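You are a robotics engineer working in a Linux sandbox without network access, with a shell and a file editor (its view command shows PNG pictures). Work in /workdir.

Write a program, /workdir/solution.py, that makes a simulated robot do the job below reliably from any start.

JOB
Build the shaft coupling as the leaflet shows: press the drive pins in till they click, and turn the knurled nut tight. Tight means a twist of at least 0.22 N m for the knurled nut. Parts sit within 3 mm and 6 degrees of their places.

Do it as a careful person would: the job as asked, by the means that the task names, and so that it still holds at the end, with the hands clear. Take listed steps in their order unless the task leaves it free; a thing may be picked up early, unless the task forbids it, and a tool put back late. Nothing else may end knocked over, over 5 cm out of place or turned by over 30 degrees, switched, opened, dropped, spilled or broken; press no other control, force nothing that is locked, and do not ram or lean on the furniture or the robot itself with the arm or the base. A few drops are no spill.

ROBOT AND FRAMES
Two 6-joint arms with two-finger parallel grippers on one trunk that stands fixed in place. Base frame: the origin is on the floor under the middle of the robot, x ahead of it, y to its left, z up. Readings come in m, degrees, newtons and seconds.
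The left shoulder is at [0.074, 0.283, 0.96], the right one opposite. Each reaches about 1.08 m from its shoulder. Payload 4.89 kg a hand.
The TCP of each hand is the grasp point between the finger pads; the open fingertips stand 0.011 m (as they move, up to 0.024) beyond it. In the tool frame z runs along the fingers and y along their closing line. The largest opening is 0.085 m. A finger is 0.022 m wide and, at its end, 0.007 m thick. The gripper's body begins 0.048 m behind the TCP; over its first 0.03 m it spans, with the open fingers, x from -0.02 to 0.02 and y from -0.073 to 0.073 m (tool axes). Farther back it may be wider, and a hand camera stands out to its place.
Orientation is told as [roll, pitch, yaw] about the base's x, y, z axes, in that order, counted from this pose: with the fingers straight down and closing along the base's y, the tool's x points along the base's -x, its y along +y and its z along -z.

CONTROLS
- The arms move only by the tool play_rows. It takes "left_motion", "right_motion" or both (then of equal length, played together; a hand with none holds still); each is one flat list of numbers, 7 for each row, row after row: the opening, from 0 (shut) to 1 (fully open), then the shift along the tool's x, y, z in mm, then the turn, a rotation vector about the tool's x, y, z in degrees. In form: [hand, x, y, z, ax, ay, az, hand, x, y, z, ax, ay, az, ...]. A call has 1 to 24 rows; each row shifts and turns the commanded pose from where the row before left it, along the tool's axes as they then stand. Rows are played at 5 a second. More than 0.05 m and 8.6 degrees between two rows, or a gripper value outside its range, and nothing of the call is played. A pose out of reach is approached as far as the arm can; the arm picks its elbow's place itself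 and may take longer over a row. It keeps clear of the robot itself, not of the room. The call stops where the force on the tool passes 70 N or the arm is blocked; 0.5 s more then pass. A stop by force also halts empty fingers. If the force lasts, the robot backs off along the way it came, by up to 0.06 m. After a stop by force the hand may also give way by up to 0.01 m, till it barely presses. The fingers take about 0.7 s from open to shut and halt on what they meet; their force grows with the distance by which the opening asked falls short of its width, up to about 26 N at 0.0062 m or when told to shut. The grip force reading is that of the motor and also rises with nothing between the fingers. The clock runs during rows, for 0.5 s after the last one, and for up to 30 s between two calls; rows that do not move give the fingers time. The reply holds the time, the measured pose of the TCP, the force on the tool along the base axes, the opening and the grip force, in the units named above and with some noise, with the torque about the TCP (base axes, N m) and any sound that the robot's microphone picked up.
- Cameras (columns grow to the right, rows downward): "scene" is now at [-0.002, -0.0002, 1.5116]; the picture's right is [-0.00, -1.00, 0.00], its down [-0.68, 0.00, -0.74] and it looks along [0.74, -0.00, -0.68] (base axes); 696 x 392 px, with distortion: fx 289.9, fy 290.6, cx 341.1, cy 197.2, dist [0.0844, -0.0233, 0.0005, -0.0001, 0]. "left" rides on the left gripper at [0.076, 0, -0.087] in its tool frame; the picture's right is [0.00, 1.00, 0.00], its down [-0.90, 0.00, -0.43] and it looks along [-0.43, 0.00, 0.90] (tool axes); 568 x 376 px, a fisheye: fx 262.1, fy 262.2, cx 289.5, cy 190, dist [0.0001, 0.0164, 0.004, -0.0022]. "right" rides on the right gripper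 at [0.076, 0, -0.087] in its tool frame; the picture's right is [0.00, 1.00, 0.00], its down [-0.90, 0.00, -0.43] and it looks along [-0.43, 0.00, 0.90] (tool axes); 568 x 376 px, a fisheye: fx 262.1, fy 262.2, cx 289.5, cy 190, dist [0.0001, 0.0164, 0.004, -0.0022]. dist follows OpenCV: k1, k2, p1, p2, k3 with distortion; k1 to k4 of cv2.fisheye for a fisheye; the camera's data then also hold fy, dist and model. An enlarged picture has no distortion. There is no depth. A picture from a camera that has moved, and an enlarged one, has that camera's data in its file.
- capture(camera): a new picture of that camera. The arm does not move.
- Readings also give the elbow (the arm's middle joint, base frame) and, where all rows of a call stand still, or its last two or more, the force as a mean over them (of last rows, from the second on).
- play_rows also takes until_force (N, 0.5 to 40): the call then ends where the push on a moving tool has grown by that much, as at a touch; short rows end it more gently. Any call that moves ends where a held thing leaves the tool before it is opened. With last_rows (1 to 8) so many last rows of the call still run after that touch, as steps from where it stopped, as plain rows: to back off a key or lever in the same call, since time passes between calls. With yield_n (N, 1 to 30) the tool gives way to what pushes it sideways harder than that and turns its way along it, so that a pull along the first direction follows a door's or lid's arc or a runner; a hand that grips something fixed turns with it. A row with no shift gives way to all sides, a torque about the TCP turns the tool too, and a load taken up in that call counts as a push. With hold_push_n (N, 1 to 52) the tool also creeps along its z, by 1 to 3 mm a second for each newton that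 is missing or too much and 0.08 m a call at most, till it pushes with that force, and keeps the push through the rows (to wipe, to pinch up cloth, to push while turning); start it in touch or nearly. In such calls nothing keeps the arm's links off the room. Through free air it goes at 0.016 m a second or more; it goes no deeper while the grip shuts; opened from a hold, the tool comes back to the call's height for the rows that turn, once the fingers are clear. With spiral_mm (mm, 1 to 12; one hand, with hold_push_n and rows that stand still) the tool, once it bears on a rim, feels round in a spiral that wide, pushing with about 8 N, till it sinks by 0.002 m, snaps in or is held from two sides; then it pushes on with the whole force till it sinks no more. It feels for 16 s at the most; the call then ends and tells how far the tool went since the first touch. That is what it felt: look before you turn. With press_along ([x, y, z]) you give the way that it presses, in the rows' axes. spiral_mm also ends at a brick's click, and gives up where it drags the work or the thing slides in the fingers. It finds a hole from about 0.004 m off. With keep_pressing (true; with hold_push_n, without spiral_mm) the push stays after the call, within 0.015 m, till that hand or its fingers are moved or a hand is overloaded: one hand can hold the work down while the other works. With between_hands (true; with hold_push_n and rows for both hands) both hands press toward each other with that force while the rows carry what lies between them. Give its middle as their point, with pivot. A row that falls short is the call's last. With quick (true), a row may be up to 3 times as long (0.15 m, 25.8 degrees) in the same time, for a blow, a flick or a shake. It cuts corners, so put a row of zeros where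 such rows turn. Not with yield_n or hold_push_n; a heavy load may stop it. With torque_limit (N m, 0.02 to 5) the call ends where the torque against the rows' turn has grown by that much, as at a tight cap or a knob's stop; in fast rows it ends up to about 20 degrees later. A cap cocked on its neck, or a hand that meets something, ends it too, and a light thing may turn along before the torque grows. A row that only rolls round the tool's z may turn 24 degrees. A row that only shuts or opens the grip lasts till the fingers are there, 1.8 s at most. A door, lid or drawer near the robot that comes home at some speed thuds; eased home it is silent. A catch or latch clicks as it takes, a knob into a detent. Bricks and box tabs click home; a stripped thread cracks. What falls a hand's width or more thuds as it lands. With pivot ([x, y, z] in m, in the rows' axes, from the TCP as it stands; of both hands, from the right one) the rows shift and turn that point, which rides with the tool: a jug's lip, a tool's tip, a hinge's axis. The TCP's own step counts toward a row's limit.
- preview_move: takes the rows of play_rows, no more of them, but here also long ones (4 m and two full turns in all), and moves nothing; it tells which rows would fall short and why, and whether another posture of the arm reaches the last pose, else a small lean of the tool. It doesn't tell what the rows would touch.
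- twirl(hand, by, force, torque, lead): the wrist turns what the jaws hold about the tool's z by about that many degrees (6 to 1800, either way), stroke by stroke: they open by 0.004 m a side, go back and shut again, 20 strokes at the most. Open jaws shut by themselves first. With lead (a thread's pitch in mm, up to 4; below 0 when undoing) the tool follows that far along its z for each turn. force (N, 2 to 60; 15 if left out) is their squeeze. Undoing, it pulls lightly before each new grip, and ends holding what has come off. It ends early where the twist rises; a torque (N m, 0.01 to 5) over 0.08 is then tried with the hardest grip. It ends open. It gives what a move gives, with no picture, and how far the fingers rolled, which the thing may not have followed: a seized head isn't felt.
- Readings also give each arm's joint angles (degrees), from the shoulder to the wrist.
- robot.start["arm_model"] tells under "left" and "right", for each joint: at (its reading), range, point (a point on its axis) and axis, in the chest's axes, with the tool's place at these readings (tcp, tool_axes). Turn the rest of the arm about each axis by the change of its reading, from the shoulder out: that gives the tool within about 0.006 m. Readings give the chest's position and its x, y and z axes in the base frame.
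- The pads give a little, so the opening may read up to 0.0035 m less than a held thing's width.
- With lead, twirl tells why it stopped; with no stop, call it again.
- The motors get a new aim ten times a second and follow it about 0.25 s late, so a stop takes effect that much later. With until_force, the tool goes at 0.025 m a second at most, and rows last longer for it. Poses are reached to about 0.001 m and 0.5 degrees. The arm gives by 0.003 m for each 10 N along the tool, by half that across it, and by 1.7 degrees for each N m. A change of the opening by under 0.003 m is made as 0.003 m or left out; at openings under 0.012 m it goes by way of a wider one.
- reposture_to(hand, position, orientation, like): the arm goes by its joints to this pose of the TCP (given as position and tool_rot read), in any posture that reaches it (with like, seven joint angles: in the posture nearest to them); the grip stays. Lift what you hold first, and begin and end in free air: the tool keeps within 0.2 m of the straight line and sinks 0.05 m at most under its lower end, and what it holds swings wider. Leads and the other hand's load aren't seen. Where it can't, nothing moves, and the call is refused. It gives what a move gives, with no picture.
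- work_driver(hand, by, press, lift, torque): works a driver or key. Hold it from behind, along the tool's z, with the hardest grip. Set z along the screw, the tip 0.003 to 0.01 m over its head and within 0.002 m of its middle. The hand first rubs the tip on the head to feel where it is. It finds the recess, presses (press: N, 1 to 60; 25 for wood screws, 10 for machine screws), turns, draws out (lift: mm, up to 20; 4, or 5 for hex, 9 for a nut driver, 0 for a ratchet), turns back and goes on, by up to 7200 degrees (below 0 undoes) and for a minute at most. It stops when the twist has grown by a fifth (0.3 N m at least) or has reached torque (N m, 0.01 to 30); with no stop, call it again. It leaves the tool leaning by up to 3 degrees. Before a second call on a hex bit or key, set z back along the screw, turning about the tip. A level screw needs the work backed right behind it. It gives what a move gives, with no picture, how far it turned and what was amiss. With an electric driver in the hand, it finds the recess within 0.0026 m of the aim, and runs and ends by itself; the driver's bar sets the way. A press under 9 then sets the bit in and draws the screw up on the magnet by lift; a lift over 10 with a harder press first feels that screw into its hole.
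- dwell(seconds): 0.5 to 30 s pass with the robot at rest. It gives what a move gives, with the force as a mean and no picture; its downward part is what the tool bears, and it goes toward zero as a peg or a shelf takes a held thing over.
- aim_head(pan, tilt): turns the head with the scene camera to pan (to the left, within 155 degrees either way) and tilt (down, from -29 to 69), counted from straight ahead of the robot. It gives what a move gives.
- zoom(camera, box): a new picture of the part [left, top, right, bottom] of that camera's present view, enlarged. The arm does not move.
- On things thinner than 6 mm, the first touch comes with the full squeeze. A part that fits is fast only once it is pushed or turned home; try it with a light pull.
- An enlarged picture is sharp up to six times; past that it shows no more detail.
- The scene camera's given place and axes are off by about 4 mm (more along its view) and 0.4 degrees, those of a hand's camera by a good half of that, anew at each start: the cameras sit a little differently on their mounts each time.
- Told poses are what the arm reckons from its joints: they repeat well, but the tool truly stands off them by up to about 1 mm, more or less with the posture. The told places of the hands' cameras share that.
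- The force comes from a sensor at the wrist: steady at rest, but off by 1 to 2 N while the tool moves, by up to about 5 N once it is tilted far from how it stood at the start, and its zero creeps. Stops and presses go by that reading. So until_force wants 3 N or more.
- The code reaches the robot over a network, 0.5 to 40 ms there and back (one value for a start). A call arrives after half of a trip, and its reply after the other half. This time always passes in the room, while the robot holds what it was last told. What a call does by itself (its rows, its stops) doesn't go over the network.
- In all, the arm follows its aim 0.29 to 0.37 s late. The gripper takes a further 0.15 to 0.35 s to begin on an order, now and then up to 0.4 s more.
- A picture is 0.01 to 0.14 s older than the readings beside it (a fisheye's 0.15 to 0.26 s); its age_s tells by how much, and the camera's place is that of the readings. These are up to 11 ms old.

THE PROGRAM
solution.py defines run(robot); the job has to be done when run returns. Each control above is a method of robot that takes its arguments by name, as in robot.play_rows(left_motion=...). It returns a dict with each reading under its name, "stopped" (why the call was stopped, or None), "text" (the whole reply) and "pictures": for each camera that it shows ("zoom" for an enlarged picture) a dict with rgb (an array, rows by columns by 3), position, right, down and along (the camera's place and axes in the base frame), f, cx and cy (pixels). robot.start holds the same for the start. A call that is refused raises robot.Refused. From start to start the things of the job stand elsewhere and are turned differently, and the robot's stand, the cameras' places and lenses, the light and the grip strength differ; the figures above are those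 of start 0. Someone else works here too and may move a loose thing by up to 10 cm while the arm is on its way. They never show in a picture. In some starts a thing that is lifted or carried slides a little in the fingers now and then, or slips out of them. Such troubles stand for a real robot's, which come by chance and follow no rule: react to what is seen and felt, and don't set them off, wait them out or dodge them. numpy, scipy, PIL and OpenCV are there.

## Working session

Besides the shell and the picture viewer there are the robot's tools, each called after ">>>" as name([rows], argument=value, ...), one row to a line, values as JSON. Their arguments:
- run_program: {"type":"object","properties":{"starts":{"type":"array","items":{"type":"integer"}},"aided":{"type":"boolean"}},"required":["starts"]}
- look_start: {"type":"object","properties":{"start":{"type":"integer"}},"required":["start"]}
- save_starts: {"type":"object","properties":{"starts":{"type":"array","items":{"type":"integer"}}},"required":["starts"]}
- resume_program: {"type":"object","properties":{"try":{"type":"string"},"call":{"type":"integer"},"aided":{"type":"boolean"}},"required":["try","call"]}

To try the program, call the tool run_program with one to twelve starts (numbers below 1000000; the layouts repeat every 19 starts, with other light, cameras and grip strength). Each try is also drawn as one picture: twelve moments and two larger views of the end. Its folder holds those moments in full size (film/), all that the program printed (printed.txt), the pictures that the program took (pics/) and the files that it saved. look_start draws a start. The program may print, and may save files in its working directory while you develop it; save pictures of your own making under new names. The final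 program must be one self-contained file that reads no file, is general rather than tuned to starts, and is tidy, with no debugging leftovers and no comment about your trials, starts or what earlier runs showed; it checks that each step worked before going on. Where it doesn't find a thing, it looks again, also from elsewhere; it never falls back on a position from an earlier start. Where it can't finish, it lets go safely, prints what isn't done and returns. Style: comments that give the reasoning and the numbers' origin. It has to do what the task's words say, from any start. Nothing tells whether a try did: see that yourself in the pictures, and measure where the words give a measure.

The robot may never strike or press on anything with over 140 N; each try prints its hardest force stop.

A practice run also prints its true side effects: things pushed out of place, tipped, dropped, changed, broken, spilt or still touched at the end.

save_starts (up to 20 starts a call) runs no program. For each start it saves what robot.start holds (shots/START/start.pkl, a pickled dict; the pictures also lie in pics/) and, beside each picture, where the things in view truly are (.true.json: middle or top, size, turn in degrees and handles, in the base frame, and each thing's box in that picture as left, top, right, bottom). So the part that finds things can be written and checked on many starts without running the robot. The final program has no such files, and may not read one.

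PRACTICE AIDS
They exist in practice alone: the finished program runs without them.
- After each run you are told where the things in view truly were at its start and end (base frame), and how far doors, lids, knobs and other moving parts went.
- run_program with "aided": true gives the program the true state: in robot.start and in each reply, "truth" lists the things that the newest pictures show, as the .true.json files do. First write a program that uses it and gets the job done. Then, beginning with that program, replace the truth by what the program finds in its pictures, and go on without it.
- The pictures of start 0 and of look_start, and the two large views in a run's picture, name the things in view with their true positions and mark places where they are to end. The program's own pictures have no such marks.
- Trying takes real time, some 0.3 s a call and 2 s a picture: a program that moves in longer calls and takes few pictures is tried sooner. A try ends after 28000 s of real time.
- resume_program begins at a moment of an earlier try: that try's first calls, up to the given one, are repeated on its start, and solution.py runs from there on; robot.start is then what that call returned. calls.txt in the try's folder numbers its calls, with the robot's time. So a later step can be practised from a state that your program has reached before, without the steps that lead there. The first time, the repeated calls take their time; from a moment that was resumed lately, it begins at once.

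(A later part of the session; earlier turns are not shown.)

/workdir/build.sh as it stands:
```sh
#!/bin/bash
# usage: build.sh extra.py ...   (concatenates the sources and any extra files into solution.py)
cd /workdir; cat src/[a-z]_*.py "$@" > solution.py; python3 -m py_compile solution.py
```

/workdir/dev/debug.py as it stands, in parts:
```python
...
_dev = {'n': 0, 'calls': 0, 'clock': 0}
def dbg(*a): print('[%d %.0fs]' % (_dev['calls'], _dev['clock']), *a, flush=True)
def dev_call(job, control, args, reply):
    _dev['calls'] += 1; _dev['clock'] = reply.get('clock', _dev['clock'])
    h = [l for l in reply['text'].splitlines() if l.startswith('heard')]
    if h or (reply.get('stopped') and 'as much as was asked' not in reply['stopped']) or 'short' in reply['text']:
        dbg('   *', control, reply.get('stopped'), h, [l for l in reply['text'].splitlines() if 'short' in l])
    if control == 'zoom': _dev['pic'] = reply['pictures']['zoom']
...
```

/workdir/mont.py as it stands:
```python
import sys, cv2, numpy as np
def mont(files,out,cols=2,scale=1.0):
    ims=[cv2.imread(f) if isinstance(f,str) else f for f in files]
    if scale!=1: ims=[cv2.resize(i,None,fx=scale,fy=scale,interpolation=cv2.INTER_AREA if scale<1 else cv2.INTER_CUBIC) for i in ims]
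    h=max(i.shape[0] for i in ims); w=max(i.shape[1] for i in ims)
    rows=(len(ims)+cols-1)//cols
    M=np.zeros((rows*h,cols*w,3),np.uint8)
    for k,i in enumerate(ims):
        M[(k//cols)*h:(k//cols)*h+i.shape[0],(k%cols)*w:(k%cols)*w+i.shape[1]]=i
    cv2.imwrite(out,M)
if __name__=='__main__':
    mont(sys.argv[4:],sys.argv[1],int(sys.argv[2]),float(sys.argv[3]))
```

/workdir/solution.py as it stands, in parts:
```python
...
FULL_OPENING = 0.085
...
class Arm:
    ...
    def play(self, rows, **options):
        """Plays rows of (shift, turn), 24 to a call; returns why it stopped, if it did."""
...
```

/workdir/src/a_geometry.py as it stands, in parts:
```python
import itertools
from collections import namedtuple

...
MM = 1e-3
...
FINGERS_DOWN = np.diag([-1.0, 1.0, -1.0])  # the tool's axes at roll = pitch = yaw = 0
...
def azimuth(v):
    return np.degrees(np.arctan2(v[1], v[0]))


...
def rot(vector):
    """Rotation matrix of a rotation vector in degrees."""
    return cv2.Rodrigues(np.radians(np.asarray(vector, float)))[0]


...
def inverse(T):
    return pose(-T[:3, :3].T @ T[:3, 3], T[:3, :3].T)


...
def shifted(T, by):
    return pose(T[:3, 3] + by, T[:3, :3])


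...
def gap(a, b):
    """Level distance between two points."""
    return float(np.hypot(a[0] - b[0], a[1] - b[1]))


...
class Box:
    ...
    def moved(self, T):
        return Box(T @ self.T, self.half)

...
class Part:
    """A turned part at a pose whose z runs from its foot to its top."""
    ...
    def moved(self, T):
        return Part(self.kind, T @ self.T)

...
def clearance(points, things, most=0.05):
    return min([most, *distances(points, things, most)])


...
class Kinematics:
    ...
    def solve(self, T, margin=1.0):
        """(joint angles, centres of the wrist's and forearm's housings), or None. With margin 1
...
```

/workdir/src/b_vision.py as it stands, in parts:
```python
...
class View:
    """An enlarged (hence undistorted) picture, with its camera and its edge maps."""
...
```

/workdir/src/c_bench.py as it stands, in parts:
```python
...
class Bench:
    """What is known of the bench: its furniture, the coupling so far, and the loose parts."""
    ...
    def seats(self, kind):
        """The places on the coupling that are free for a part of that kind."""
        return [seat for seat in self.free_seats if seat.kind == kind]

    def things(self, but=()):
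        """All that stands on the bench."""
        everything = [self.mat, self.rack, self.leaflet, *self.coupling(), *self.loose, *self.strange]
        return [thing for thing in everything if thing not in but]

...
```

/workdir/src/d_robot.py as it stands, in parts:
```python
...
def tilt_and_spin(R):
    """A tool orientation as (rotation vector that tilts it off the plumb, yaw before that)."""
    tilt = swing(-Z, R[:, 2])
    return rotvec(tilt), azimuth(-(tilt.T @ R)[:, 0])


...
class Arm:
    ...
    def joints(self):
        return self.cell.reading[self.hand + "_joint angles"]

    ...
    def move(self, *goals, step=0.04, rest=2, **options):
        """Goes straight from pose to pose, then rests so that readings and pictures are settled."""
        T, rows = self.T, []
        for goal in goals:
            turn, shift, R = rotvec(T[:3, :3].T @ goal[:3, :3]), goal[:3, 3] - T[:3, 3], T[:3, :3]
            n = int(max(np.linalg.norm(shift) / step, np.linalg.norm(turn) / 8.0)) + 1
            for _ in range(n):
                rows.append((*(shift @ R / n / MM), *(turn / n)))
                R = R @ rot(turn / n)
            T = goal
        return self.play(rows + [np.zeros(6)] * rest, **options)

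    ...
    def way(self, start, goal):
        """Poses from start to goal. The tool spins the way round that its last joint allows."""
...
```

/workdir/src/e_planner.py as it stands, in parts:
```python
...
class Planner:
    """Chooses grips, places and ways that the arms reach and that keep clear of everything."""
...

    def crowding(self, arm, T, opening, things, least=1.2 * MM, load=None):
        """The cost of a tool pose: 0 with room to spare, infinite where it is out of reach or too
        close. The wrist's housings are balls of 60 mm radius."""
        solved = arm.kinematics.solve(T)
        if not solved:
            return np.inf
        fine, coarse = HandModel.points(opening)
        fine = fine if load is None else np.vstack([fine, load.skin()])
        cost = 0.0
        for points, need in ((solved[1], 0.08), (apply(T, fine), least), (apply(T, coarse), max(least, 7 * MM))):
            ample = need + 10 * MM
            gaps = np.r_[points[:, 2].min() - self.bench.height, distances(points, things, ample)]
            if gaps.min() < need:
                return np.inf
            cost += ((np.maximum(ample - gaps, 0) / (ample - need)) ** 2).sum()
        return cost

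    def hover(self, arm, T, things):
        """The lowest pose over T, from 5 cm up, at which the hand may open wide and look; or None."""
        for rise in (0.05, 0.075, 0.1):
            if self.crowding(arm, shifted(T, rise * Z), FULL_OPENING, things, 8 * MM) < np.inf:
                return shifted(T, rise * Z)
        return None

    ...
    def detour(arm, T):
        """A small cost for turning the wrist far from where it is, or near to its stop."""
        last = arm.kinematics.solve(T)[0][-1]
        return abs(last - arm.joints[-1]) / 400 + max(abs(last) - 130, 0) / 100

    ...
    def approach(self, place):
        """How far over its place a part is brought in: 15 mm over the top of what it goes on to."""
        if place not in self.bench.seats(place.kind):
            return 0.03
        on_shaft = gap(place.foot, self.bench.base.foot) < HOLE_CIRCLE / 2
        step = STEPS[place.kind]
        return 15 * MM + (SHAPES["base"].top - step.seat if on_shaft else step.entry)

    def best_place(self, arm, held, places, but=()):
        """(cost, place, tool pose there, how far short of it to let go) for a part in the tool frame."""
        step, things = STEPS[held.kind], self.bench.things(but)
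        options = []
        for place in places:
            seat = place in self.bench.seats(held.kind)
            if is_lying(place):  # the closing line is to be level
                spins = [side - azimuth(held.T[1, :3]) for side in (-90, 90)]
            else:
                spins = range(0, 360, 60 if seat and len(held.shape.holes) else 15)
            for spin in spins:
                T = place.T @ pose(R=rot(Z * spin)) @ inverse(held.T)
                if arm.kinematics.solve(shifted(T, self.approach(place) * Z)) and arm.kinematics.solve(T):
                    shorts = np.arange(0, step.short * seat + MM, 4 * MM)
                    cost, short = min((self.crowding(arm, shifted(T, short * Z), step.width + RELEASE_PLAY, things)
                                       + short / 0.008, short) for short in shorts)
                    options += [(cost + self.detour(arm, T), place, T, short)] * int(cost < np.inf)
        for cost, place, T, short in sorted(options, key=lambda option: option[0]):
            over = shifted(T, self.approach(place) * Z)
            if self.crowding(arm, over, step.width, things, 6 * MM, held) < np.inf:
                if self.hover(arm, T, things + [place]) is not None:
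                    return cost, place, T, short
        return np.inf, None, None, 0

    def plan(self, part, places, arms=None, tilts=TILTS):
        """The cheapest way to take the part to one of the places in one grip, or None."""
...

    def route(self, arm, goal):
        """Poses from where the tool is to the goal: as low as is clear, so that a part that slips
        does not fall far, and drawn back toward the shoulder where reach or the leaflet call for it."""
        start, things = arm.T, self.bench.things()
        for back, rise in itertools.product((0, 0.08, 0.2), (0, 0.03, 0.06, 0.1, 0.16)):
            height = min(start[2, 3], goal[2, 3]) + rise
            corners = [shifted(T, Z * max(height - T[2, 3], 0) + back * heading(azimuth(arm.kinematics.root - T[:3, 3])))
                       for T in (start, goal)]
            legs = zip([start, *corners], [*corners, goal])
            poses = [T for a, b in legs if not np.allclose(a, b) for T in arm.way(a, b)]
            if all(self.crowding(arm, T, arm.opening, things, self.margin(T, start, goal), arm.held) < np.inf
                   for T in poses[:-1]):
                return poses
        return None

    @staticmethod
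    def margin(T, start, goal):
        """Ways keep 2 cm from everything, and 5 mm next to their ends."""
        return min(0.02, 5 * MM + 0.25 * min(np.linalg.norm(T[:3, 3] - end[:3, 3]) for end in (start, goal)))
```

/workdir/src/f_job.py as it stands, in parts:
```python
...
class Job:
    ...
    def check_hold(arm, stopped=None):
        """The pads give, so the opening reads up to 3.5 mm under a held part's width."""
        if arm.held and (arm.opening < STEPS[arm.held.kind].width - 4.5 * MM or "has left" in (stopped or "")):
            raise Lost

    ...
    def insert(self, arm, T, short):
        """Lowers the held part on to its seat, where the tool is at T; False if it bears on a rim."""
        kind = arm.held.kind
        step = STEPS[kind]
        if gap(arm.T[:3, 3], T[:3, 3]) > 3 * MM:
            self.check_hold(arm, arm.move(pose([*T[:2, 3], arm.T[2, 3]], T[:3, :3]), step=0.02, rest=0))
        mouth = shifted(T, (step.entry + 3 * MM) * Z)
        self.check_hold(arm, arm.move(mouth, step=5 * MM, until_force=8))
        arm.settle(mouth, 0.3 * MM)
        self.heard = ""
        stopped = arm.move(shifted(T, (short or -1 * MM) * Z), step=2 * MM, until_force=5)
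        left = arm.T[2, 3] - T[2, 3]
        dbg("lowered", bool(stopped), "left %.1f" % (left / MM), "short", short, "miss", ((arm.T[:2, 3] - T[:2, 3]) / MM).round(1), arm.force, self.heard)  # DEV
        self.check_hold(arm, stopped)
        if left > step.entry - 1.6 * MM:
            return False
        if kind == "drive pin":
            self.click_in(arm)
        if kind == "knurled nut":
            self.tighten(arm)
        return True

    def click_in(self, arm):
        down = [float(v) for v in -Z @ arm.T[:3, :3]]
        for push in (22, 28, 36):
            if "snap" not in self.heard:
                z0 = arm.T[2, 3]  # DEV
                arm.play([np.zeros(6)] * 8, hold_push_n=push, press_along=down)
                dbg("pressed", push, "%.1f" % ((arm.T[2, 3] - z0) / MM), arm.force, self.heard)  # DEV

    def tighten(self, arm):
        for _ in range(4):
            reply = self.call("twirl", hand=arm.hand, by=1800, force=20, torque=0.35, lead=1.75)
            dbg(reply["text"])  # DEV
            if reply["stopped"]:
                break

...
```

>>> run_program(starts=[0], aided=true)

```text
start 0: the program ran to its end; ended at 226 s after 136 calls; force stops 0; side effects: cp pin is still touched; picture: runs/011_start0/film.png
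truly, at the start (base frame, m): rubber bush middle [0.708, 0.232, 0.751], turned -13.0 degrees; rubber bush middle [0.882, 0.471, 0.751], turned 100.0 degrees; rubber bush middle [0.793, 0.24, 0.751], turned -136.0 degrees; rubber bush middle [0.905, 0.402, 0.751], turned -100.0 degrees; rubber bush middle [0.684, 0.124, 0.751], turned -50.0 degrees; rubber bush middle [0.926, 0.176, 0.751], turned -110.0 degrees; spacer ring middle [0.695, -0.272, 0.745], turned 81.0 degrees; hub flange middle [0.827, -0.13, 0.758], turned 56.0 degrees; collared bush middle [0.912, -0.392, 0.759], turned 72.0 degrees; thick washer middle [0.823, -0.253, 0.744], turned -12.0 degrees; drive pin middle [0.748, 0.258, 0.76], turned 146.0 degrees; drive pin middle [1.0, 0.255, 0.76], turned 68.0 degrees; drive pin middle [0.982, -0.002, 0.76], turned -76.0 degrees; drive pin middle [0.782, 0.191, 0.76], turned -46.0 degrees; drive pin middle [0.976, 0.175, 0.76], turned 54.0 degrees; drive pin middle [0.675, 0.361, 0.76], turned -145.0 degrees
truly, at the end (base frame, m): rubber bush middle [0.708, 0.232, 0.751], turned -13.0 degrees; rubber bush middle [0.882, 0.471, 0.751], turned 100.0 degrees; rubber bush middle [0.793, 0.24, 0.751], turned -136.0 degrees; rubber bush middle [0.905, 0.402, 0.751], turned -100.0 degrees; rubber bush middle [0.684, 0.124, 0.751], turned -50.0 degrees; rubber bush middle [0.926, 0.176, 0.751], turned -110.0 degrees; spacer ring middle [0.695, -0.272, 0.745], turned 81.0 degrees; hub flange middle [0.827, -0.13, 0.758], turned 56.0 degrees; collared bush middle [0.912, -0.392, 0.759], turned 72.0 degrees; thick washer middle [0.823, -0.253, 0.744], turned -12.0 degrees; drive pin middle [0.748, 0.258, 0.76], turned 146.0 degrees; drive pin middle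 [0.792, 0.072, 0.77], turned 53.0 degrees; drive pin middle [0.83, 0.006, 0.77], turned -75.0 degrees; drive pin middle [0.782, 0.191, 0.76], turned -46.0 degrees; drive pin middle [0.83, 0.094, 0.77], turned 24.0 degrees; drive pin middle [0.675, 0.361, 0.81], turned -144.0 degrees
s] scene {'drive pin': 6, 'rubber bush': 6, 'spacer ring': 1, 'hub flange': 1, 'collared bush': 1, 'thick washer': 1, 'knurled nut': 1} strange []
[39 72s] == plan drive pin right tilt 30 cost 3.0 [ 0.982 -0.002  0.76 ] to 6 [0.868 0.071 0.75 ]
[42 80s] sight drive pin 0.63 [ 0.9821 -0.0024  0.7599] [-0.1 -0.7 -0.1] [0. 0. 1.] ('err', array([ 0.1, -0.4, -0.1]))
[53 95s] gripped 0.0121 25.4 [-0.5 -0.3 -0.3] [0.5 1.  1.4]
[56 100s] held 0.64 [-0.57  0.39  0.51] [ 0.6  0.1 -0.3]
[56 100s] coupling 0.74 [ 0.33  0.28 -0.37] [0.   0.   0.06]
[61 107s] lowered True left 8.2 short 0.0 miss [0.6 0.2] [0.8 1.2 1.6] 
[62 109s]    * play_rows None ['heard: snap'] []
[62 109s] pressed 22 -8.4 [-4.  -0.2 20.9] heard: snap
[67 115s] coupling 0.71 [-0.05  0.14  0.07] [0.   0.   0.04]
[67 115s] inspect 0.73 [ 0.04 -0.04 -0.03]
[67 115s] == plan drive pin left tilt 20 cost 2.6 [1.    0.256 0.76 ] to 5 [0.868 0.072 0.75 ]
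[73 131s] sight drive pin 0.62 [1.0006 0.2543 0.7601] [ 0.4 -1.3  0.1] [0. 0. 1.] ('err', array([ 0.6, -0.7,  0.1]))
[82 144s] gripped 0.0121 25.4 [-0.   0.   0.1] [-1.5  0.7  0.6]
[85 150s] held 0.65 [ 0.14 -0.49 -0.86] [ 0.   0.3 -0. ]
[85 150s] coupling 0.66 [0.22 0.2  0.89] [ 0.   0.  -0.1]
[90 157s] lowered True left 6.1 short 0.0 miss [-0.4 -0.1] [-1.   0.2 -2.6] 
[91 160s]    * play_rows None ['heard: snap'] []
[91 160s] pressed 22 -7.0 [-8.8  1.7 21.7] heard: snap
[96 165s] coupling 0.58 [ 0.07 -0.18  0.16] [ 0.  0. -0.]
[96 165s] inspect 0.68 [0.11 0.05 0.11]
[96 165s] == plan drive pin left tilt 10 cost 1.1 [0.976 0.175 0.76 ] to 4 [0.868 0.072 0.751]
[99 171s] sight drive pin 0.59 [0.9768 0.1742 0.76  ] [ 0.6 -0.6  0.1] [0. 0. 1.] ('err', array([ 0.8, -0.8, -0. ]))
[110 187s] gripped 0.0121 25.9 [-0.  -0.7 -0. ] [-0.6  1.1  0. ]
[113 191s] held 0.70 [ 0.03 -0.46 -0.13] [-0.6 -0.   0.1]
[113 191s] coupling 0.69 [ 0.1   0.25 -0.43] [ 0.    0.   -0.03]
[115 194s] lowered True left 10.4 short 0.0 miss [-0.3  0. ] [-1.2  0.6  0. ] 
[116 196s]    * play_rows None ['heard: snap'] []
[116 196s] pressed 22 -10.8 [-7.5  2.4 20.2] heard: snap
[121 203s] coupling 0.66 [-0.2  -0.31  0.04] [ 0.    0.   -0.01]
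[121 203s] inspect 0.70 [0.15 0.01 0.1 ]
[121 203s] == plan drive pin left tilt 0 cost 0.4 [0.672 0.36  0.76 ] to 3 [0.868 0.072 0.75 ]
[124 208s] sight drive pin 0.70 [0.6752 0.3609 0.7599] [3.4 1.2 0. ] [0. 0. 1.] ('err', array([ 0.2, -0.1, -0.1]))
[135 224s] gripped 0.0115 25.9 [-0.5 -0.5  0.1] [0.  1.  0.5]
Not done: there is no clear way for the arm
```

```bash
cd /workdir && head -30 runs/011_start0/printed.txt; ls runs/011_start0; tail -5 runs/011_start0/calls.txt | cut -c1-300; cat dev/load.py
```

```text
[14 18s] coupling 0.82 [-9.35 -3.35 -1.38] [0.   0.   0.08]
[16 22s] coupling 0.68 [ 3.96 -0.76  0.43] [ 0.    0.   -0.06]
[18 26s] coupling 0.66 [-0.35  4.35  0.3 ] [ 0.    0.   -0.01]
[22 34s] touch True 0.7624327892759516 [-0.2  0.4  0.6] 0.0
[24 38s] calibrated left [ 0.92 -1.24 -2.26  0.1   0.01 -0.01 -2.39 -1.17 -0.01  0.04  0.08  0.09 -0.27  0.02 -0.18  0.03 -0.11  0.09  0.22] [0.8301 0.0501 0.7624] rms 0.40513527161994983
[29 52s] coupling 0.74 [ 1.23 -2.66 -1.74] [ 0.    0.   -0.11]
[31 56s] coupling 0.78 [0.2  3.55 0.36] [ 0.    0.   -0.04]
[33 61s] coupling 0.78 [-3.27 -0.44 -0.39] [0.   0.   0.12]
[37 69s] touch True 0.7619206827410225 [ 0.1 -0.1  1.2] 0.0
[39 72s] calibrated right [-1.13 -0.97 -1.91  0.11  0.16 -0.07  0.69 -1.97 -0.    0.   -0.01 -0.07 -0.04 -0.04  0.08 -0.03  0.05 -0.01  0.05] [0.8298 0.0492 0.7619] rms 0.4150702037945024
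[39 72s] scene {'drive pin': 6, 'rubber bush': 6, 'spacer ring': 1, 'hub flange': 1, 'collared bush': 1, 'thick washer': 1, 'knurled nut': 1} strange []
[39 72s] == plan drive pin right tilt 30 cost 3.0 [ 0.982 -0.002  0.76 ] to 6 [0.868 0.071 0.75 ]
[42 80s] sight drive pin 0.63 [ 0.9821 -0.0024  0.7599] [-0.1 -0.7 -0.1] [0. 0. 1.] ('err', array([ 0.1, -0.4, -0.1]))
[53 95s] gripped 0.0121 25.4 [-0.5 -0.3 -0.3] [0.5 1.  1.4]
[56 100s] held 0.64 [-0.57  0.39  0.51] [ 0.6  0.1 -0.3]
[56 100s] coupling 0.74 [ 0.33  0.28 -0.37] [0.   0.   0.06]
[61 107s] lowered True left 8.2 short 0.0 miss [0.6 0.2] [0.8 1.2 1.6] 
[62 109s]    * play_rows None ['heard: snap'] []
[62 109s] pressed 22 -8.4 [-4.  -0.2 20.9] heard: snap
[67 115s] coupling 0.71 [-0.05  0.14  0.07] [0.   0.   0.04]
[67 115s] inspect 0.73 [ 0.04 -0.04 -0.03]
[67 115s] == plan drive pin left tilt 20 cost 2.6 [1.    0.256 0.76 ] to 5 [0.868 0.072 0.75 ]
[73 131s] sight drive pin 0.62 [1.0006 0.2543 0.7601] [ 0.4 -1.3  0.1] [0. 0. 1.] ('err', array([ 0.6, -0.7,  0.1]))
[82 144s] gripped 0.0121 25.4 [-0.   0.   0.1] [-1.5  0.7  0.6]
[85 150s] held 0.65 [ 0.14 -0.49 -0.86] [ 0.   0.3 -0. ]
[85 150s] coupling 0.66 [0.22 0.2  0.89] [ 0.   0.  -0.1]
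[90 157s] lowered True left 6.1 short 0.0 miss [-0.4 -0.1] [-1.   0.2 -2.6] 
[91 160s]    * play_rows None ['heard: snap'] []
[91 160s] pressed 22 -7.0 [-8.8  1.7 21.7] heard: snap
[96 165s] coupling 0.58 [ 0.07 -0.18  0.16] [ 0.  0. -0.]
calls.txt
film
film.png
pics
printed.txt
s0039_scene.pkl
s0042_sight.pkl
s0056_over.pkl
s0067_inspect.pkl
s0073_sight.pkl
s0085_over.pkl
s0096_inspect.pkl
s0099_sight.pkl
s0113_over.pkl
s0121_inspect.pkl
s0124_sight.pkl
solution.py
v0039_scene.jpg
v0042_sight.jpg
v0056_over.jpg
v0067_inspect.jpg
v0073_sight.jpg
v0085_over.jpg
v0096_inspect.jpg
v0099_sight.jpg
v0113_over.jpg
v0121_inspect.jpg
v0124_sight.jpg
132 220.4 s play_rows
133 221.6 s play_rows
134 222.9 s play_rows
135 223.9 s play_rows
136 225.5 s play_rows
import glob,pickle,sys
sys.path.insert(0,'/workdir')
exec(''.join(open(f).read() for f in sorted(glob.glob('/workdir/src/[a-z]_*.py'))))
from mont import mont
```

```bash
cd /workdir && cat > dev/state.py <<'E'
exec(open('/workdir/dev/load.py').read()); exec(open('/workdir/dev/debug.py').read())
class R: pass
def restore(path, start=None):
    S=pickle.load(open(path,'rb'))
    r=R(); r.start=dict(pickle.load(open('/workdir/shots/0/start.pkl','rb'))); r.start.update(S['reading'])
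    job=Job(r); b=job.bench=Bench.__new__(Bench)
    b.height=S['height']; b.base=Part('base',S['base']); b.strange=[]
    b.fitted=[Part(*p) for p in S['fitted']]; b.loose=[Part(*p) for p in S['loose']]; b.free_seats=[Part(*p) for p in S['seats']]
    for k,(T,h) in S['boxes'].items(): setattr(b,k,Box(T,h))
    for a,m,p in zip(job.arms,S['mounts'],S['parked']): a.mount=m; a.parked=p
    job.scene_shift=S['shift']; job.planner=Planner(b,job.arms)
    T=S['told']
    v=View(dict(rgb=cv2.imdecode(S['png'],1),f=S['f'],cx=S['centre'][0],cy=S['centre'][1],position=T[:3,3],right=T[:3,0],down=T[:3,1],along=T[:3,2]),inverse(T)@S['T'],[Box(*h) for h in S['hiders']])
    job.held=[Part(*p) for p in S['held']]
    return job,v
def setT(job,arm,T,opening=None):
    job.reading[arm.hand+'_position']=T[:3,3]; job.reading[arm.hand+'_tool_rot']=Rotation.from_matrix(T[:3,:3]@FINGERS_DOWN.T).as_euler('xyz',degrees=True)
    job.reading[arm.hand+'_joint angles']=arm.kinematics.solve(T,0)[0]
    if opening is not None: job.reading[arm.hand+'_gripper_width']=opening
E
cat > tmp/t1.py <<'E'
exec(open('dev/state.py').read())
job,v=restore('runs/011_start0/s0124_sight.pkl'); b,P=job.bench,job.planner; arm=job.arms[0]
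part=min(b.loose,key=lambda p:gap(p.middle,[.675,.361]))
p=P.plan(part,b.seats('drive pin'),[arm],[0])
above=P.hover(arm,p.T,b.things(but=[part])); setT(job,arm,above,.0115); b.loose.remove(part); arm.held=part.moved(inverse(p.T))
c,place,T,short=P.best_place(arm,arm.held,p.places); over=shifted(T,P.approach(place)*Z)
print(above[:3,3],tilt_and_spin(above[:3,:3]),arm.joints,over[:3,3],tilt_and_spin(over[:3,:3]),arm.kinematics.solve(over)[0])
print(P.route(arm,over) is None)
for T in arm.way(shifted(above,.05*Z),shifted(over,.05*Z)):
    s=arm.kinematics.solve(T); print(T[:3,3].round(3),round(tilt_and_spin(T[:3,:3])[1]),None if s is None else s[0].round(), P.crowding(arm,T,.0115,b.things(),.02,arm.held), [ (getattr(t,'kind','box'),round(clearance(s[1],[t],1),3)) for t in b.things() if s and clearance(s[1],[t],1)<.1])
E
python3 tmp/t1.py
```

```text
[0.67524759 0.36089176 0.83241536] (array([0., 0., 0.]), np.float64(-45.000000000000014)) [ -7.02075065  29.16934373 101.74102302 130.91036675  90.         -52.02075065] [0.86847414 0.02768983 0.81978755] (array([0., 0., 0.]), np.float64(-29.797302309114492)) [ 17.317582    69.90824005  26.57770308  96.48594313  90.         -12.47972031]
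True
[0.687 0.34  0.882] -44 [ -5.  27.  97. 123.  90. -49.] 0.0 []
[0.699 0.319 0.881] -43 [ -3.  28.  94. 123.  90. -46.] 0.0 []
[0.711 0.298 0.88 ] -42 [ -1.  30.  91. 121.  90. -43.] 0.0 []
[0.724 0.278 0.879] -41 [  1.  32.  88. 120.  90. -40.] 0.0 []
[0.736 0.257 0.878] -40 [  2.  34.  85. 119.  90. -38.] 0.0 []
[0.748 0.236 0.878] -39 [  4.  36.  81. 118.  90. -35.] 0.0 []
[0.76  0.215 0.877] -38 [  6.  39.  78. 116.  90. -33.] 0.0 []
[0.772 0.194 0.876] -37 [  7.  41.  74. 115.  90. -30.] 0.0 []
[0.784 0.173 0.875] -36 [  9.  43.  69. 113.  90. -28.] 0.0 []
[0.796 0.153 0.875] -35 [ 10.  46.  65. 111.  90. -25.] 0.0 []
[0.808 0.132 0.874] -35 [ 11.  49.  60. 109.  90. -23.] 0.0 []
[0.82  0.111 0.873] -34 [ 13.  52.  55. 106.  90. -21.] 0.0 []
[0.832 0.09  0.872] -33 [ 14.  55.  48. 103.  90. -19.] 0.6836459228041043 []
[0.844 0.069 0.871] -32 [ 15.  59.  41. 100.  90. -17.] inf []
[0.856 0.049 0.871] -31 [ 16.  63.  33.  96.  90. -15.] inf []
[0.868 0.028 0.87 ] -30 [ 17.  69.  21.  90.  90. -12.] 0.0027594322740475395 []
```

```bash
cd /workdir && python3 - <<'E'
p='src/e_planner.py'; s=open(p).read()
a=s.index('    def route(self')
s=s[:a]+'''    def route(self, arm, goal):
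        """Poses from where the tool is to the goal, by way of a corner at either end: as low as is
        clear, so that a part that slips does not fall far, and drawn back toward the shoulder or
        aside where reach or the leaflet call for it. None if there is no such way."""
        ends, things = (arm.T, goal), self.bench.things()
        low = min(end[2, 3] for end in ends)

        def corner(k, rise, aside):
            outward = rot(Z * azimuth(ends[k][:3, 3] - arm.kinematics.root))
            return shifted(ends[k], Z * max(low + rise - ends[k][2, 3], 0) + outward @ [*aside, 0])

        def is_clear(T):
            # Ways keep 2 cm from everything, and less next to their ends, which were checked before.
            away = min(np.linalg.norm(T[:3, 3] - end[:3, 3]) for end in ends)
            least = min(0.02, 3 * MM + 0.25 * away)
            return away < 3 * MM or self.crowding(arm, T, arm.opening, things, least, arm.held, margin=0.5) < np.inf

        @functools.cache
        def leg(a, b):
            poses = arm.way(corner(*a), corner(*b))
            return poses if all(map(is_clear, poses)) else []

        asides = (0, 0), (-0.04, 0), (-0.08, 0), (-0.04, 0.06), (-0.04, -0.06), (-0.2, 0)
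        choices = itertools.product((0, 0.03, 0.06, 0.1, 0.16), asides, asides)
        for rise, first, last in sorted(choices, key=lambda c: c[0] + 2 * (np.hypot(*c[1]) + np.hypot(*c[2]))):
            stops = (0, 0, (0, 0)), (0, rise, first), (1, rise, last), (1, 0, (0, 0))
            if leg(*stops[:2]) and leg(*stops[2:]) and leg(*stops[1:3]):
                return [T for pair in zip(stops, stops[1:]) for T in leg(*pair)]
        return None
'''
s=s.replace('''least=1.2 * MM, load=None):
        """The cost of a tool pose: 0 with room to spare, infinite where it is out of reach or too
        close. The wrist's housings are balls of 60 mm radius."""
        solved = arm.kinematics.solve(T)''','''least=1.2 * MM, load=None, margin=1.0):
        """The cost of a tool pose: 0 with room to spare, infinite where it is out of reach or too
        close. The wrist's housings are balls of 60 mm radius."""
        solved = arm.kinematics.solve(T, margin)''')
s=s.replace('''        """A small cost for turning the wrist far from where it is, or near to its stop."""
        last = arm.kinematics.solve(T)[0][-1]
        return abs(last - arm.joints[-1]) / 400 + max(abs(last) - 130, 0) / 100''','''        """A small cost for turning the wrist far from where it is or near to its stop, and for
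        stretching the elbow."""
        _, _, elbow, _, _, last = arm.kinematics.solve(T)[0]
        return abs(last - arm.joints[-1]) / 400 + max(abs(last) - 130, 0) / 100 + max(40 - elbow, 0) / 15''')
open(p,'w').write(s)
p='src/a_geometry.py'; s=open(p).read()
s=s.replace('import itertools\n','import functools\nimport itertools\n',1)
open(p,'w').write(s)
p='src/d_robot.py'; s=open(p).read()
s=s.replace('''            n = int(max(np.linalg.norm(shift) / step, np.linalg.norm(turn) / 8.0)) + 1
''','''            n = int(np.ceil(max(np.linalg.norm(shift) / step, np.linalg.norm(turn) / 8.0) - 1e-6))
''')
open(p,'w').write(s)
E
python3 tmp/t1.py | head -2; time python3 dev/t_plan.py 10 13 3
```

```text
[0.67524759 0.36089176 0.83241536] (array([0., 0., 0.]), np.float64(-45.000000000000014)) [ -7.02075065  29.16934373 101.74102302 130.91036675  90.         -52.02075065] [0.79226438 0.02742022 0.81978755] (array([0., 0., 0.]), np.float64(-149.79730230911449)) [  18.92446469   56.00130413   54.28517949  110.28648362   90.         -130.87283762]
False
10 3s pinL-50(6.3) pinR20(2.9) pinR10(1.6) pinL0(0.9) pinL0(0.5) pinR0(1.2) busL20(2.9) busL0(0.8) busL0(0.8) busL0(0.9) busL0(1.6) busR0(1.8) rinR0+28(4.7) flaR0+4(0.9) colR0+8(1.3) wasR0+4(1.3) nutR0(0.8)
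13 4s pinL0(0.9) pinL0(0.4) pinL0(0.4) pinL0(0.4) pinL0(0.7) pinR0(1.1) busR20(2.8) busR10(1.7) busL0(2.0) busL0(1.0) busL0(1.1) busR0(1.8) rinR0+28(4.6) flaR0+4(0.8) colR0+8(1.3) wasR0+4(1.3) nutR0(0.8)
3 4s pinL-60(7.6) pinR20(2.6) pinL10(2.0) pinL0(0.8) pinL0(0.8) pinR110>SPOT(12.3) pinR-50(5.9) busR20(2.5) busR0(0.7) busL0(1.8) busL0(1.1) busL0(1.3) busR-10(3.4) rinR0+28(4.7) flaR0+4(0.9) colR0+8(1.3) wasR0+4(1.3) nutR0(0.8)
real	1m18.030s
user	1m17.413s
sys	0m0.961s
```

```bash
cd /workdir && sed -i 's|+ short / 0.008, short)|+ short / 0.004, short)|' src/e_planner.py && ./build.sh dev/debug.py
```

```text
(no output)
```

>>> run_program(starts=[0], aided=true)

```text
start 0: the program ran to its end; ended at 209 s after 126 calls; force stops 0; side effects: cp pin is still touched; picture: runs/012_start0/film.png
truly, at the start (base frame, m): rubber bush middle [0.708, 0.232, 0.751], turned -13.0 degrees; rubber bush middle [0.882, 0.471, 0.751], turned 100.0 degrees; rubber bush middle [0.793, 0.24, 0.751], turned -136.0 degrees; rubber bush middle [0.905, 0.402, 0.751], turned -100.0 degrees; rubber bush middle [0.684, 0.124, 0.751], turned -50.0 degrees; rubber bush middle [0.926, 0.176, 0.751], turned -110.0 degrees; spacer ring middle [0.695, -0.272, 0.745], turned 81.0 degrees; hub flange middle [0.827, -0.13, 0.758], turned 56.0 degrees; collared bush middle [0.912, -0.392, 0.759], turned 72.0 degrees; thick washer middle [0.823, -0.253, 0.744], turned -12.0 degrees; drive pin middle [0.748, 0.258, 0.76], turned 146.0 degrees; drive pin middle [1.0, 0.255, 0.76], turned 68.0 degrees; drive pin middle [0.982, -0.002, 0.76], turned -76.0 degrees; drive pin middle [0.782, 0.191, 0.76], turned -46.0 degrees; drive pin middle [0.976, 0.175, 0.76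], turned 54.0 degrees; drive pin middle [0.675, 0.361, 0.76], turned -145.0 degrees
truly, at the end (base frame, m): rubber bush middle [0.708, 0.232, 0.751], turned -13.0 degrees; rubber bush middle [0.882, 0.471, 0.751], turned 100.0 degrees; rubber bush middle [0.793, 0.24, 0.751], turned -136.0 degrees; rubber bush middle [0.905, 0.402, 0.751], turned -100.0 degrees; rubber bush middle [0.684, 0.124, 0.751], turned -50.0 degrees; rubber bush middle [0.926, 0.176, 0.751], turned -110.0 degrees; spacer ring middle [0.695, -0.272, 0.745], turned 81.0 degrees; hub flange middle [0.827, -0.13, 0.758], turned 56.0 degrees; collared bush middle [0.912, -0.392, 0.759], turned 72.0 degrees; thick washer middle [0.823, -0.253, 0.744], turned -12.0 degrees; drive pin middle [0.748, 0.258, 0.76], turned 146.0 degrees; drive pin middle [0.792, 0.072, 0.77], turned 53.0 degrees; drive pin middle [0.792, 0.028, 0.77], turned -75.0 degrees; drive pin middle [0.782, 0.191, 0.76], turned -46.0 degrees; drive pin middle [0.83, 0.094, 0.797], turned 10.0 degrees; drive pin middle [0.675, 0.361, 0.76], turned -145.0 degrees
7 -0.15  0.14] [0.8295 0.0493 0.762 ] rms 0.4331959290934493
[39 73s] scene {'drive pin': 6, 'rubber bush': 6, 'spacer ring': 1, 'hub flange': 1, 'collared bush': 1, 'thick washer': 1, 'knurled nut': 1} strange []
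[39 73s] == plan drive pin right tilt 30 cost 3.4 [ 0.982 -0.002  0.76 ] to 6 [0.868 0.071 0.75 ]
[42 80s] sight drive pin 0.68 [ 0.9819 -0.0025  0.7599] [-0.  -1.  -0.1] [0. 0. 1.] ('err', array([-0.1, -0.5, -0.1]))
[53 95s] gripped 0.0121 25.3 [ 0.  -0.7  0.4] [-0.2  1.   0.8]
[56 101s] held 0.55 [-0.68  0.8   0.16] [ 0.2 -0.2 -0.1]
[56 101s] coupling 0.73 [0.4  0.43 0.07] [0.   0.   0.12]
[61 108s] lowered True left 6.2 short 0.0 miss [0.4 0.3] [ 1.2  0.7 -1.3] 
[62 111s]    * play_rows None ['heard: snap'] []
[62 111s] pressed 22 -6.5 [-5.6 -1.8 21.9] heard: snap
[67 116s] coupling 0.66 [ 0.2   0.06 -0.35] [ 0.    0.   -0.01]
[67 116s] inspect 0.74 [-0.18  0.01  0.32]
[67 116s] == plan drive pin left tilt 20 cost 2.6 [1.    0.256 0.76 ] to 5 [0.868 0.072 0.75 ]
[73 132s] sight drive pin 0.63 [1.0011 0.2542 0.7601] [ 1.2 -1.6  0. ] [0. 0. 1.] ('err', array([ 1.1, -0.8,  0.1]))
[84 149s] gripped 0.0121 26.1 [ 0.4  0.1 -0.1] [-1.2  0.8  1. ]
[87 155s] held 0.65 [ 0.41  0.05 -0.58] [-0.1 -0.1  0. ]
[87 155s] coupling 0.56 [ 0.71 -0.12  0.27] [ 0.    0.   -0.22]
[89 158s] lowered True left 8.9 short 0.0 miss [-0.3  0.3] [-0.9  0.8  0.9] 
[90 160s]    * play_rows None ['heard: snap'] []
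[90 160s] pressed 22 -9.0 [-6.8  2.3 22. ] heard: snap
[95 166s] coupling 0.57 [-0.08  0.14  0.26] [ 0.    0.   -0.09]
[95 166s] inspect 0.72 [-0.18 -0.05  0.15]
[95 166s] == plan drive pin left tilt 20 cost 2.0 [0.976 0.175 0.76 ] to 4 [0.869 0.072 0.75 ]
[98 172s] sight drive pin 0.63 [0.9772 0.1743 0.7601] [ 1.4 -0.7  0.1] [0. 0. 1.] ('err', array([ 1.2, -0.7,  0.1]))
[106 184s] gripped 0.0121 25.9 [0.1 0.  0. ] [-0.7  1.   0.5]
[109 189s] held 0.57 [ 0.06 -0.03 -0.26] [-0.3 -0.2  0.1]
[109 189s] coupling 0.60 [-0.26 -0.58 -0.5 ] [ 0.    0.   -0.37]
[111 192s] lowered True left 10.7 short 0.0 miss [-0.1  0.1] [-1.5  1.2 -0.1] 
[113 193s] held 0.58 [-0.16 -0.24 -0.01] [ 0.1  0.3 -0. ]
[113 193s] coupling 0.61 [0.15 0.04 0.2 ] [0.   0.   0.42]
[118 200s] lowered True left 10.8 short 0.0 miss [-0.1  0.4] [-2.5 -0.4 -0.5] 
[120 201s] held 0.57 [ 0.   -0.21 -0.01] [ 0.1  0.1 -0. ]
[120 201s] coupling 0.59 [ 0.11 -0.22 -0.16] [0.   0.   0.06]
[125 208s] lowered True left 11.0 short 0.0 miss [-0.  -0.2] [-1.6  0.7 -0.5] 
Not done: the drive pin does not find its way in
```

```bash
cd /workdir && python3 - <<'E'
p='src/f_job.py'; s=open(p).read()
a=s.index('        if left > step.entry - 1.6 * MM:'); b=s.index('    def tighten(self')
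s=s[:a]+'''        if kind == "drive pin":
            return any(self.press(arm, push) and "snap" in self.heard for push in (22, 30))
        if left > short + 2 * MM and left > step.entry - 3 * MM:
            self.press(arm, 10)
            if arm.T[2, 3] - T[2, 3] > step.entry - 4 * MM:
                return False
        if kind == "knurled nut":
            self.tighten(arm)
        return True

    def press(self, arm, push):
        """Presses straight down, feeling round for the way in if the part bears on a rim."""
        z0 = arm.T[2, 3]  # DEV
        down = [float(v) for v in -Z @ arm.T[:3, :3]]
        self.check_hold(arm, arm.play([np.zeros(6)] * 8, hold_push_n=push, press_along=down, spiral_mm=3))
        dbg("pressed", push, "%.1f" % ((arm.T[2, 3] - z0) / MM), arm.force, self.heard, self.reading["stopped"])  # DEV
        return True

'''+s[b:]
open(p,'w').write(s)
p='dev/debug.py'; s=open(p).read()
s=s.replace('''    _dev['calls'] += 1;''','''    if not _dev['calls']: pickle.dump(job.robot.start, open('start.pkl', 'wb'))
    if 'spiral_mm' in args or control == 'twirl': open('texts.txt', 'a').write('[%d] %s\\n\\n' % (_dev['calls'] + 1, reply['text']))
    _dev['calls'] += 1;''')
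open(p,'w').write(s)
E
cat > dev/resume.py <<'E'


def run(robot):
    import glob
    folder, call = RESUME
    S = pickle.load(open(glob.glob('/workdir/runs/%s/s%04d_*.pkl' % (folder, call))[0], 'rb'))
    first = pickle.load(open('/workdir/runs/%s/start.pkl' % folder, 'rb'))
    now = dict(robot.start); robot.start = first
    pickle.dump(first, open('start.pkl', 'wb'))
    job = Job(robot); job.reading.update(now); _dev['calls'] = call
    b = job.bench = Bench.__new__(Bench)
    b.height = S['height']; b.base = Part('base', S['base']); b.strange = []
    b.fitted = [Part(*p) for p in S['fitted']]; b.loose = [Part(*p) for p in S['loose']]; b.free_seats = [Part(*p) for p in S['seats']]
    b.free_seats = [s for s in b.free_seats if not any(p.kind == s.kind and gap(p.foot, s.foot) < .01 for p in b.fitted)]
    for k, (T, h) in S['boxes'].items(): setattr(b, k, Box(T, h))
    for a, m, p in zip(job.arms, S['mounts'], S['parked']): a.mount = m; a.parked = p; a.asked = FULL_OPENING
    job.scene_shift = S['shift']; job.planner = Planner(b, job.arms)
    job.set_up = lambda: None
    job.run()
E
cat > resume.sh <<'E'
#!/bin/bash
# usage: resume.sh FOLDER CALL  (CALL = number of an sNNNN dump with empty hands)
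cd /workdir; ./build.sh dev/debug.py dev/resume.py; echo "RESUME = ('$1', $2)" >> solution.py
E
chmod +x resume.sh; ./build.sh dev/debug.py
```

```text
(no output)
```

>>> run_program(starts=[0], aided=true)

```text
start 0: the program ran to its end; ended at 972 s after 584 calls; force stops 0; side effects: cp nut is still touched; picture: runs/013_start0/film.png
truly, at the start (base frame, m): rubber bush middle [0.708, 0.232, 0.751], turned -13.0 degrees; rubber bush middle [0.882, 0.471, 0.751], turned 100.0 degrees; rubber bush middle [0.793, 0.24, 0.751], turned -136.0 degrees; rubber bush middle [0.905, 0.402, 0.751], turned -100.0 degrees; rubber bush middle [0.684, 0.124, 0.751], turned -50.0 degrees; rubber bush middle [0.926, 0.176, 0.751], turned -110.0 degrees; spacer ring middle [0.695, -0.272, 0.745], turned 81.0 degrees; hub flange middle [0.827, -0.13, 0.758], turned 56.0 degrees; collared bush middle [0.912, -0.392, 0.759], turned 72.0 degrees; thick washer middle [0.823, -0.253, 0.744], turned -12.0 degrees; drive pin middle [0.748, 0.258, 0.76], turned 146.0 degrees; drive pin middle [1.0, 0.255, 0.76], turned 68.0 degrees; drive pin middle [0.982, -0.002, 0.76], turned -76.0 degrees; drive pin middle [0.782, 0.191, 0.76], turned -46.0 degrees; drive pin middle [0.976, 0.175, 0.76], turned 54.0 degrees; drive pin middle [0.675, 0.361, 0.76], turned -145.0 degrees
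truly, at the end (base frame, m): rubber bush middle [0.792, 0.028, 0.777], turned -82.0 degrees; rubber bush middle [0.792, 0.072, 0.777], turned 75.0 degrees; rubber bush middle [0.829, 0.094, 0.777], turned -173.0 degrees; rubber bush middle [0.83, 0.006, 0.777], turned -128.0 degrees; rubber bush middle [0.867, 0.028, 0.777], turned 55.0 degrees; rubber bush middle [0.867, 0.072, 0.777], turned -127.0 degrees; spacer ring middle [0.829, 0.05, 0.767], turned 140.0 degrees; hub flange middle [0.83, 0.05, 0.79], turned 30.0 degrees; collared bush middle [0.829, 0.05, 0.797], turned 100.0 degrees; thick washer middle [0.83, 0.049, 0.82], turned 3.0 degrees; drive pin middle [0.868, 0.028, 0.77], turned 72.0 degrees; drive pin middle [0.791, 0.072, 0.77], turned 54.0 degrees; drive pin middle [0.792, 0.028, 0.77], turned -73.0 degrees; drive pin middle [0.867, 0.072, 0.77], turned 30.0 degrees; drive pin middle [0.829, 0.094, 0.77], turned 18.0 degrees; drive pin middle [0.83, 0.006, 0.77], turned 171.0 degrees
] [ 0.2 -0.2  1.3]
[509 845s] held 0.82 [-0.35  0.62  0.37] [-0.1 -0.1  0. ]
[509 845s] coupling 0.79 [ 1.22 -0.4   0.01] [0.   0.   0.03]
[514 854s] lowered True left -0.1 short 0.0 miss [ 0.  -0.5] [-0.7  0.3  0.8] 
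[519 860s] coupling 0.81 [-1.04  0.37 -0.32] [ 0.    0.   -0.03]
[519 860s] inspect 0.88 [ 0.5  -0.56 -0.15]
[519 860s] == plan knurled nut right tilt 20 cost 3.0 [ 0.962 -0.056  0.748] to 1 [0.745 0.235 0.74 ]
[522 864s] sight knurled nut 0.69 [ 0.9611 -0.0567  0.7485] [-1.3 -0.4  0.6] [0. 0. 1.] 
[533 880s] gripped 0.0335 25.9 [-0.   0.5 -0. ] [ 0.5 -0.2  2.6]
[537 888s] held 0.64 [ 1.04  0.6  -0.59] [ 0.1  0.2 -0. ]
[542 896s] == plan knurled nut left tilt 0 cost 1.4 [0.745 0.235 0.748] to 1 [0.83  0.049 0.824]
[547 911s] sight knurled nut 0.61 [0.7454 0.2362 0.7482] [0.4 1.2 0.4] [0. 0. 1.] 
[558 927s] gripped 0.0335 25.6 [ 0.3 -0.2  0.8] [ 0.   1.1 -0.3]
[561 932s] held 0.62 [ 0.51 -0.05 -1.  ] [-0.2  0.1 -0. ]
[561 932s] coupling 0.76 [0.28 0.58 0.71] [ 0.    0.   -0.02]
[566 939s] lowered True left 12.3 short 0.0 miss [-0.3  0. ] [0.1 1.1 0.1] 
[567 944s]    * play_rows stopped in row 8 (left hand): it sank and bears again, or is held from two sides; the commanded pose is now the measured one [] []
[567 944s] pressed 10 -0.4 [1.3 0.2 0.5]  stopped in row 8 (left hand): it sank and bears again, or is held from two sides; the commanded pose is now the measured one
[569 946s] held 0.62 [ 1.15 -0.36 -0.22] [-0.1  0.5  0. ]
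[569 946s] coupling 0.75 [-0.65 -0.2   0.01] [0.   0.   0.05]
[574 953s] lowered True left 12.2 short 0.0 miss [-0.4  1.1] [0.2 1.3 0.3] 
[575 959s]    * play_rows stopped in row 8 (left hand): it sank and bears again, or is held from two sides; the commanded pose is now the measured one [] []
[575 959s] pressed 10 -0.5 [0.7 0.6 0.5]  stopped in row 8 (left hand): it sank and bears again, or is held from two sides; the commanded pose is now the measured one
[577 960s] held 0.58 [-0.3   0.24 -0.2 ] [ 0.2  0.3 -0. ]
[577 960s] coupling 0.75 [ 0.34 -0.    0.04] [0.   0.   0.05]
[582 967s] lowered True left 11.9 short 0.0 miss [-0.6  1. ] [0.3 1.5 0.5] 
[583 971s]    * play_rows stopped in row 8 (left hand): it sank and bears again, or is held from two sides; the commanded pose is now the measured one [] []
[583 971s] pressed 10 -0.2 [-0.3  0.8  0.5]  stopped in row 8 (left hand): it sank and bears again, or is held from two sides; the commanded pose is now the measured one
Not done: the knurled nut does not find its way in
```

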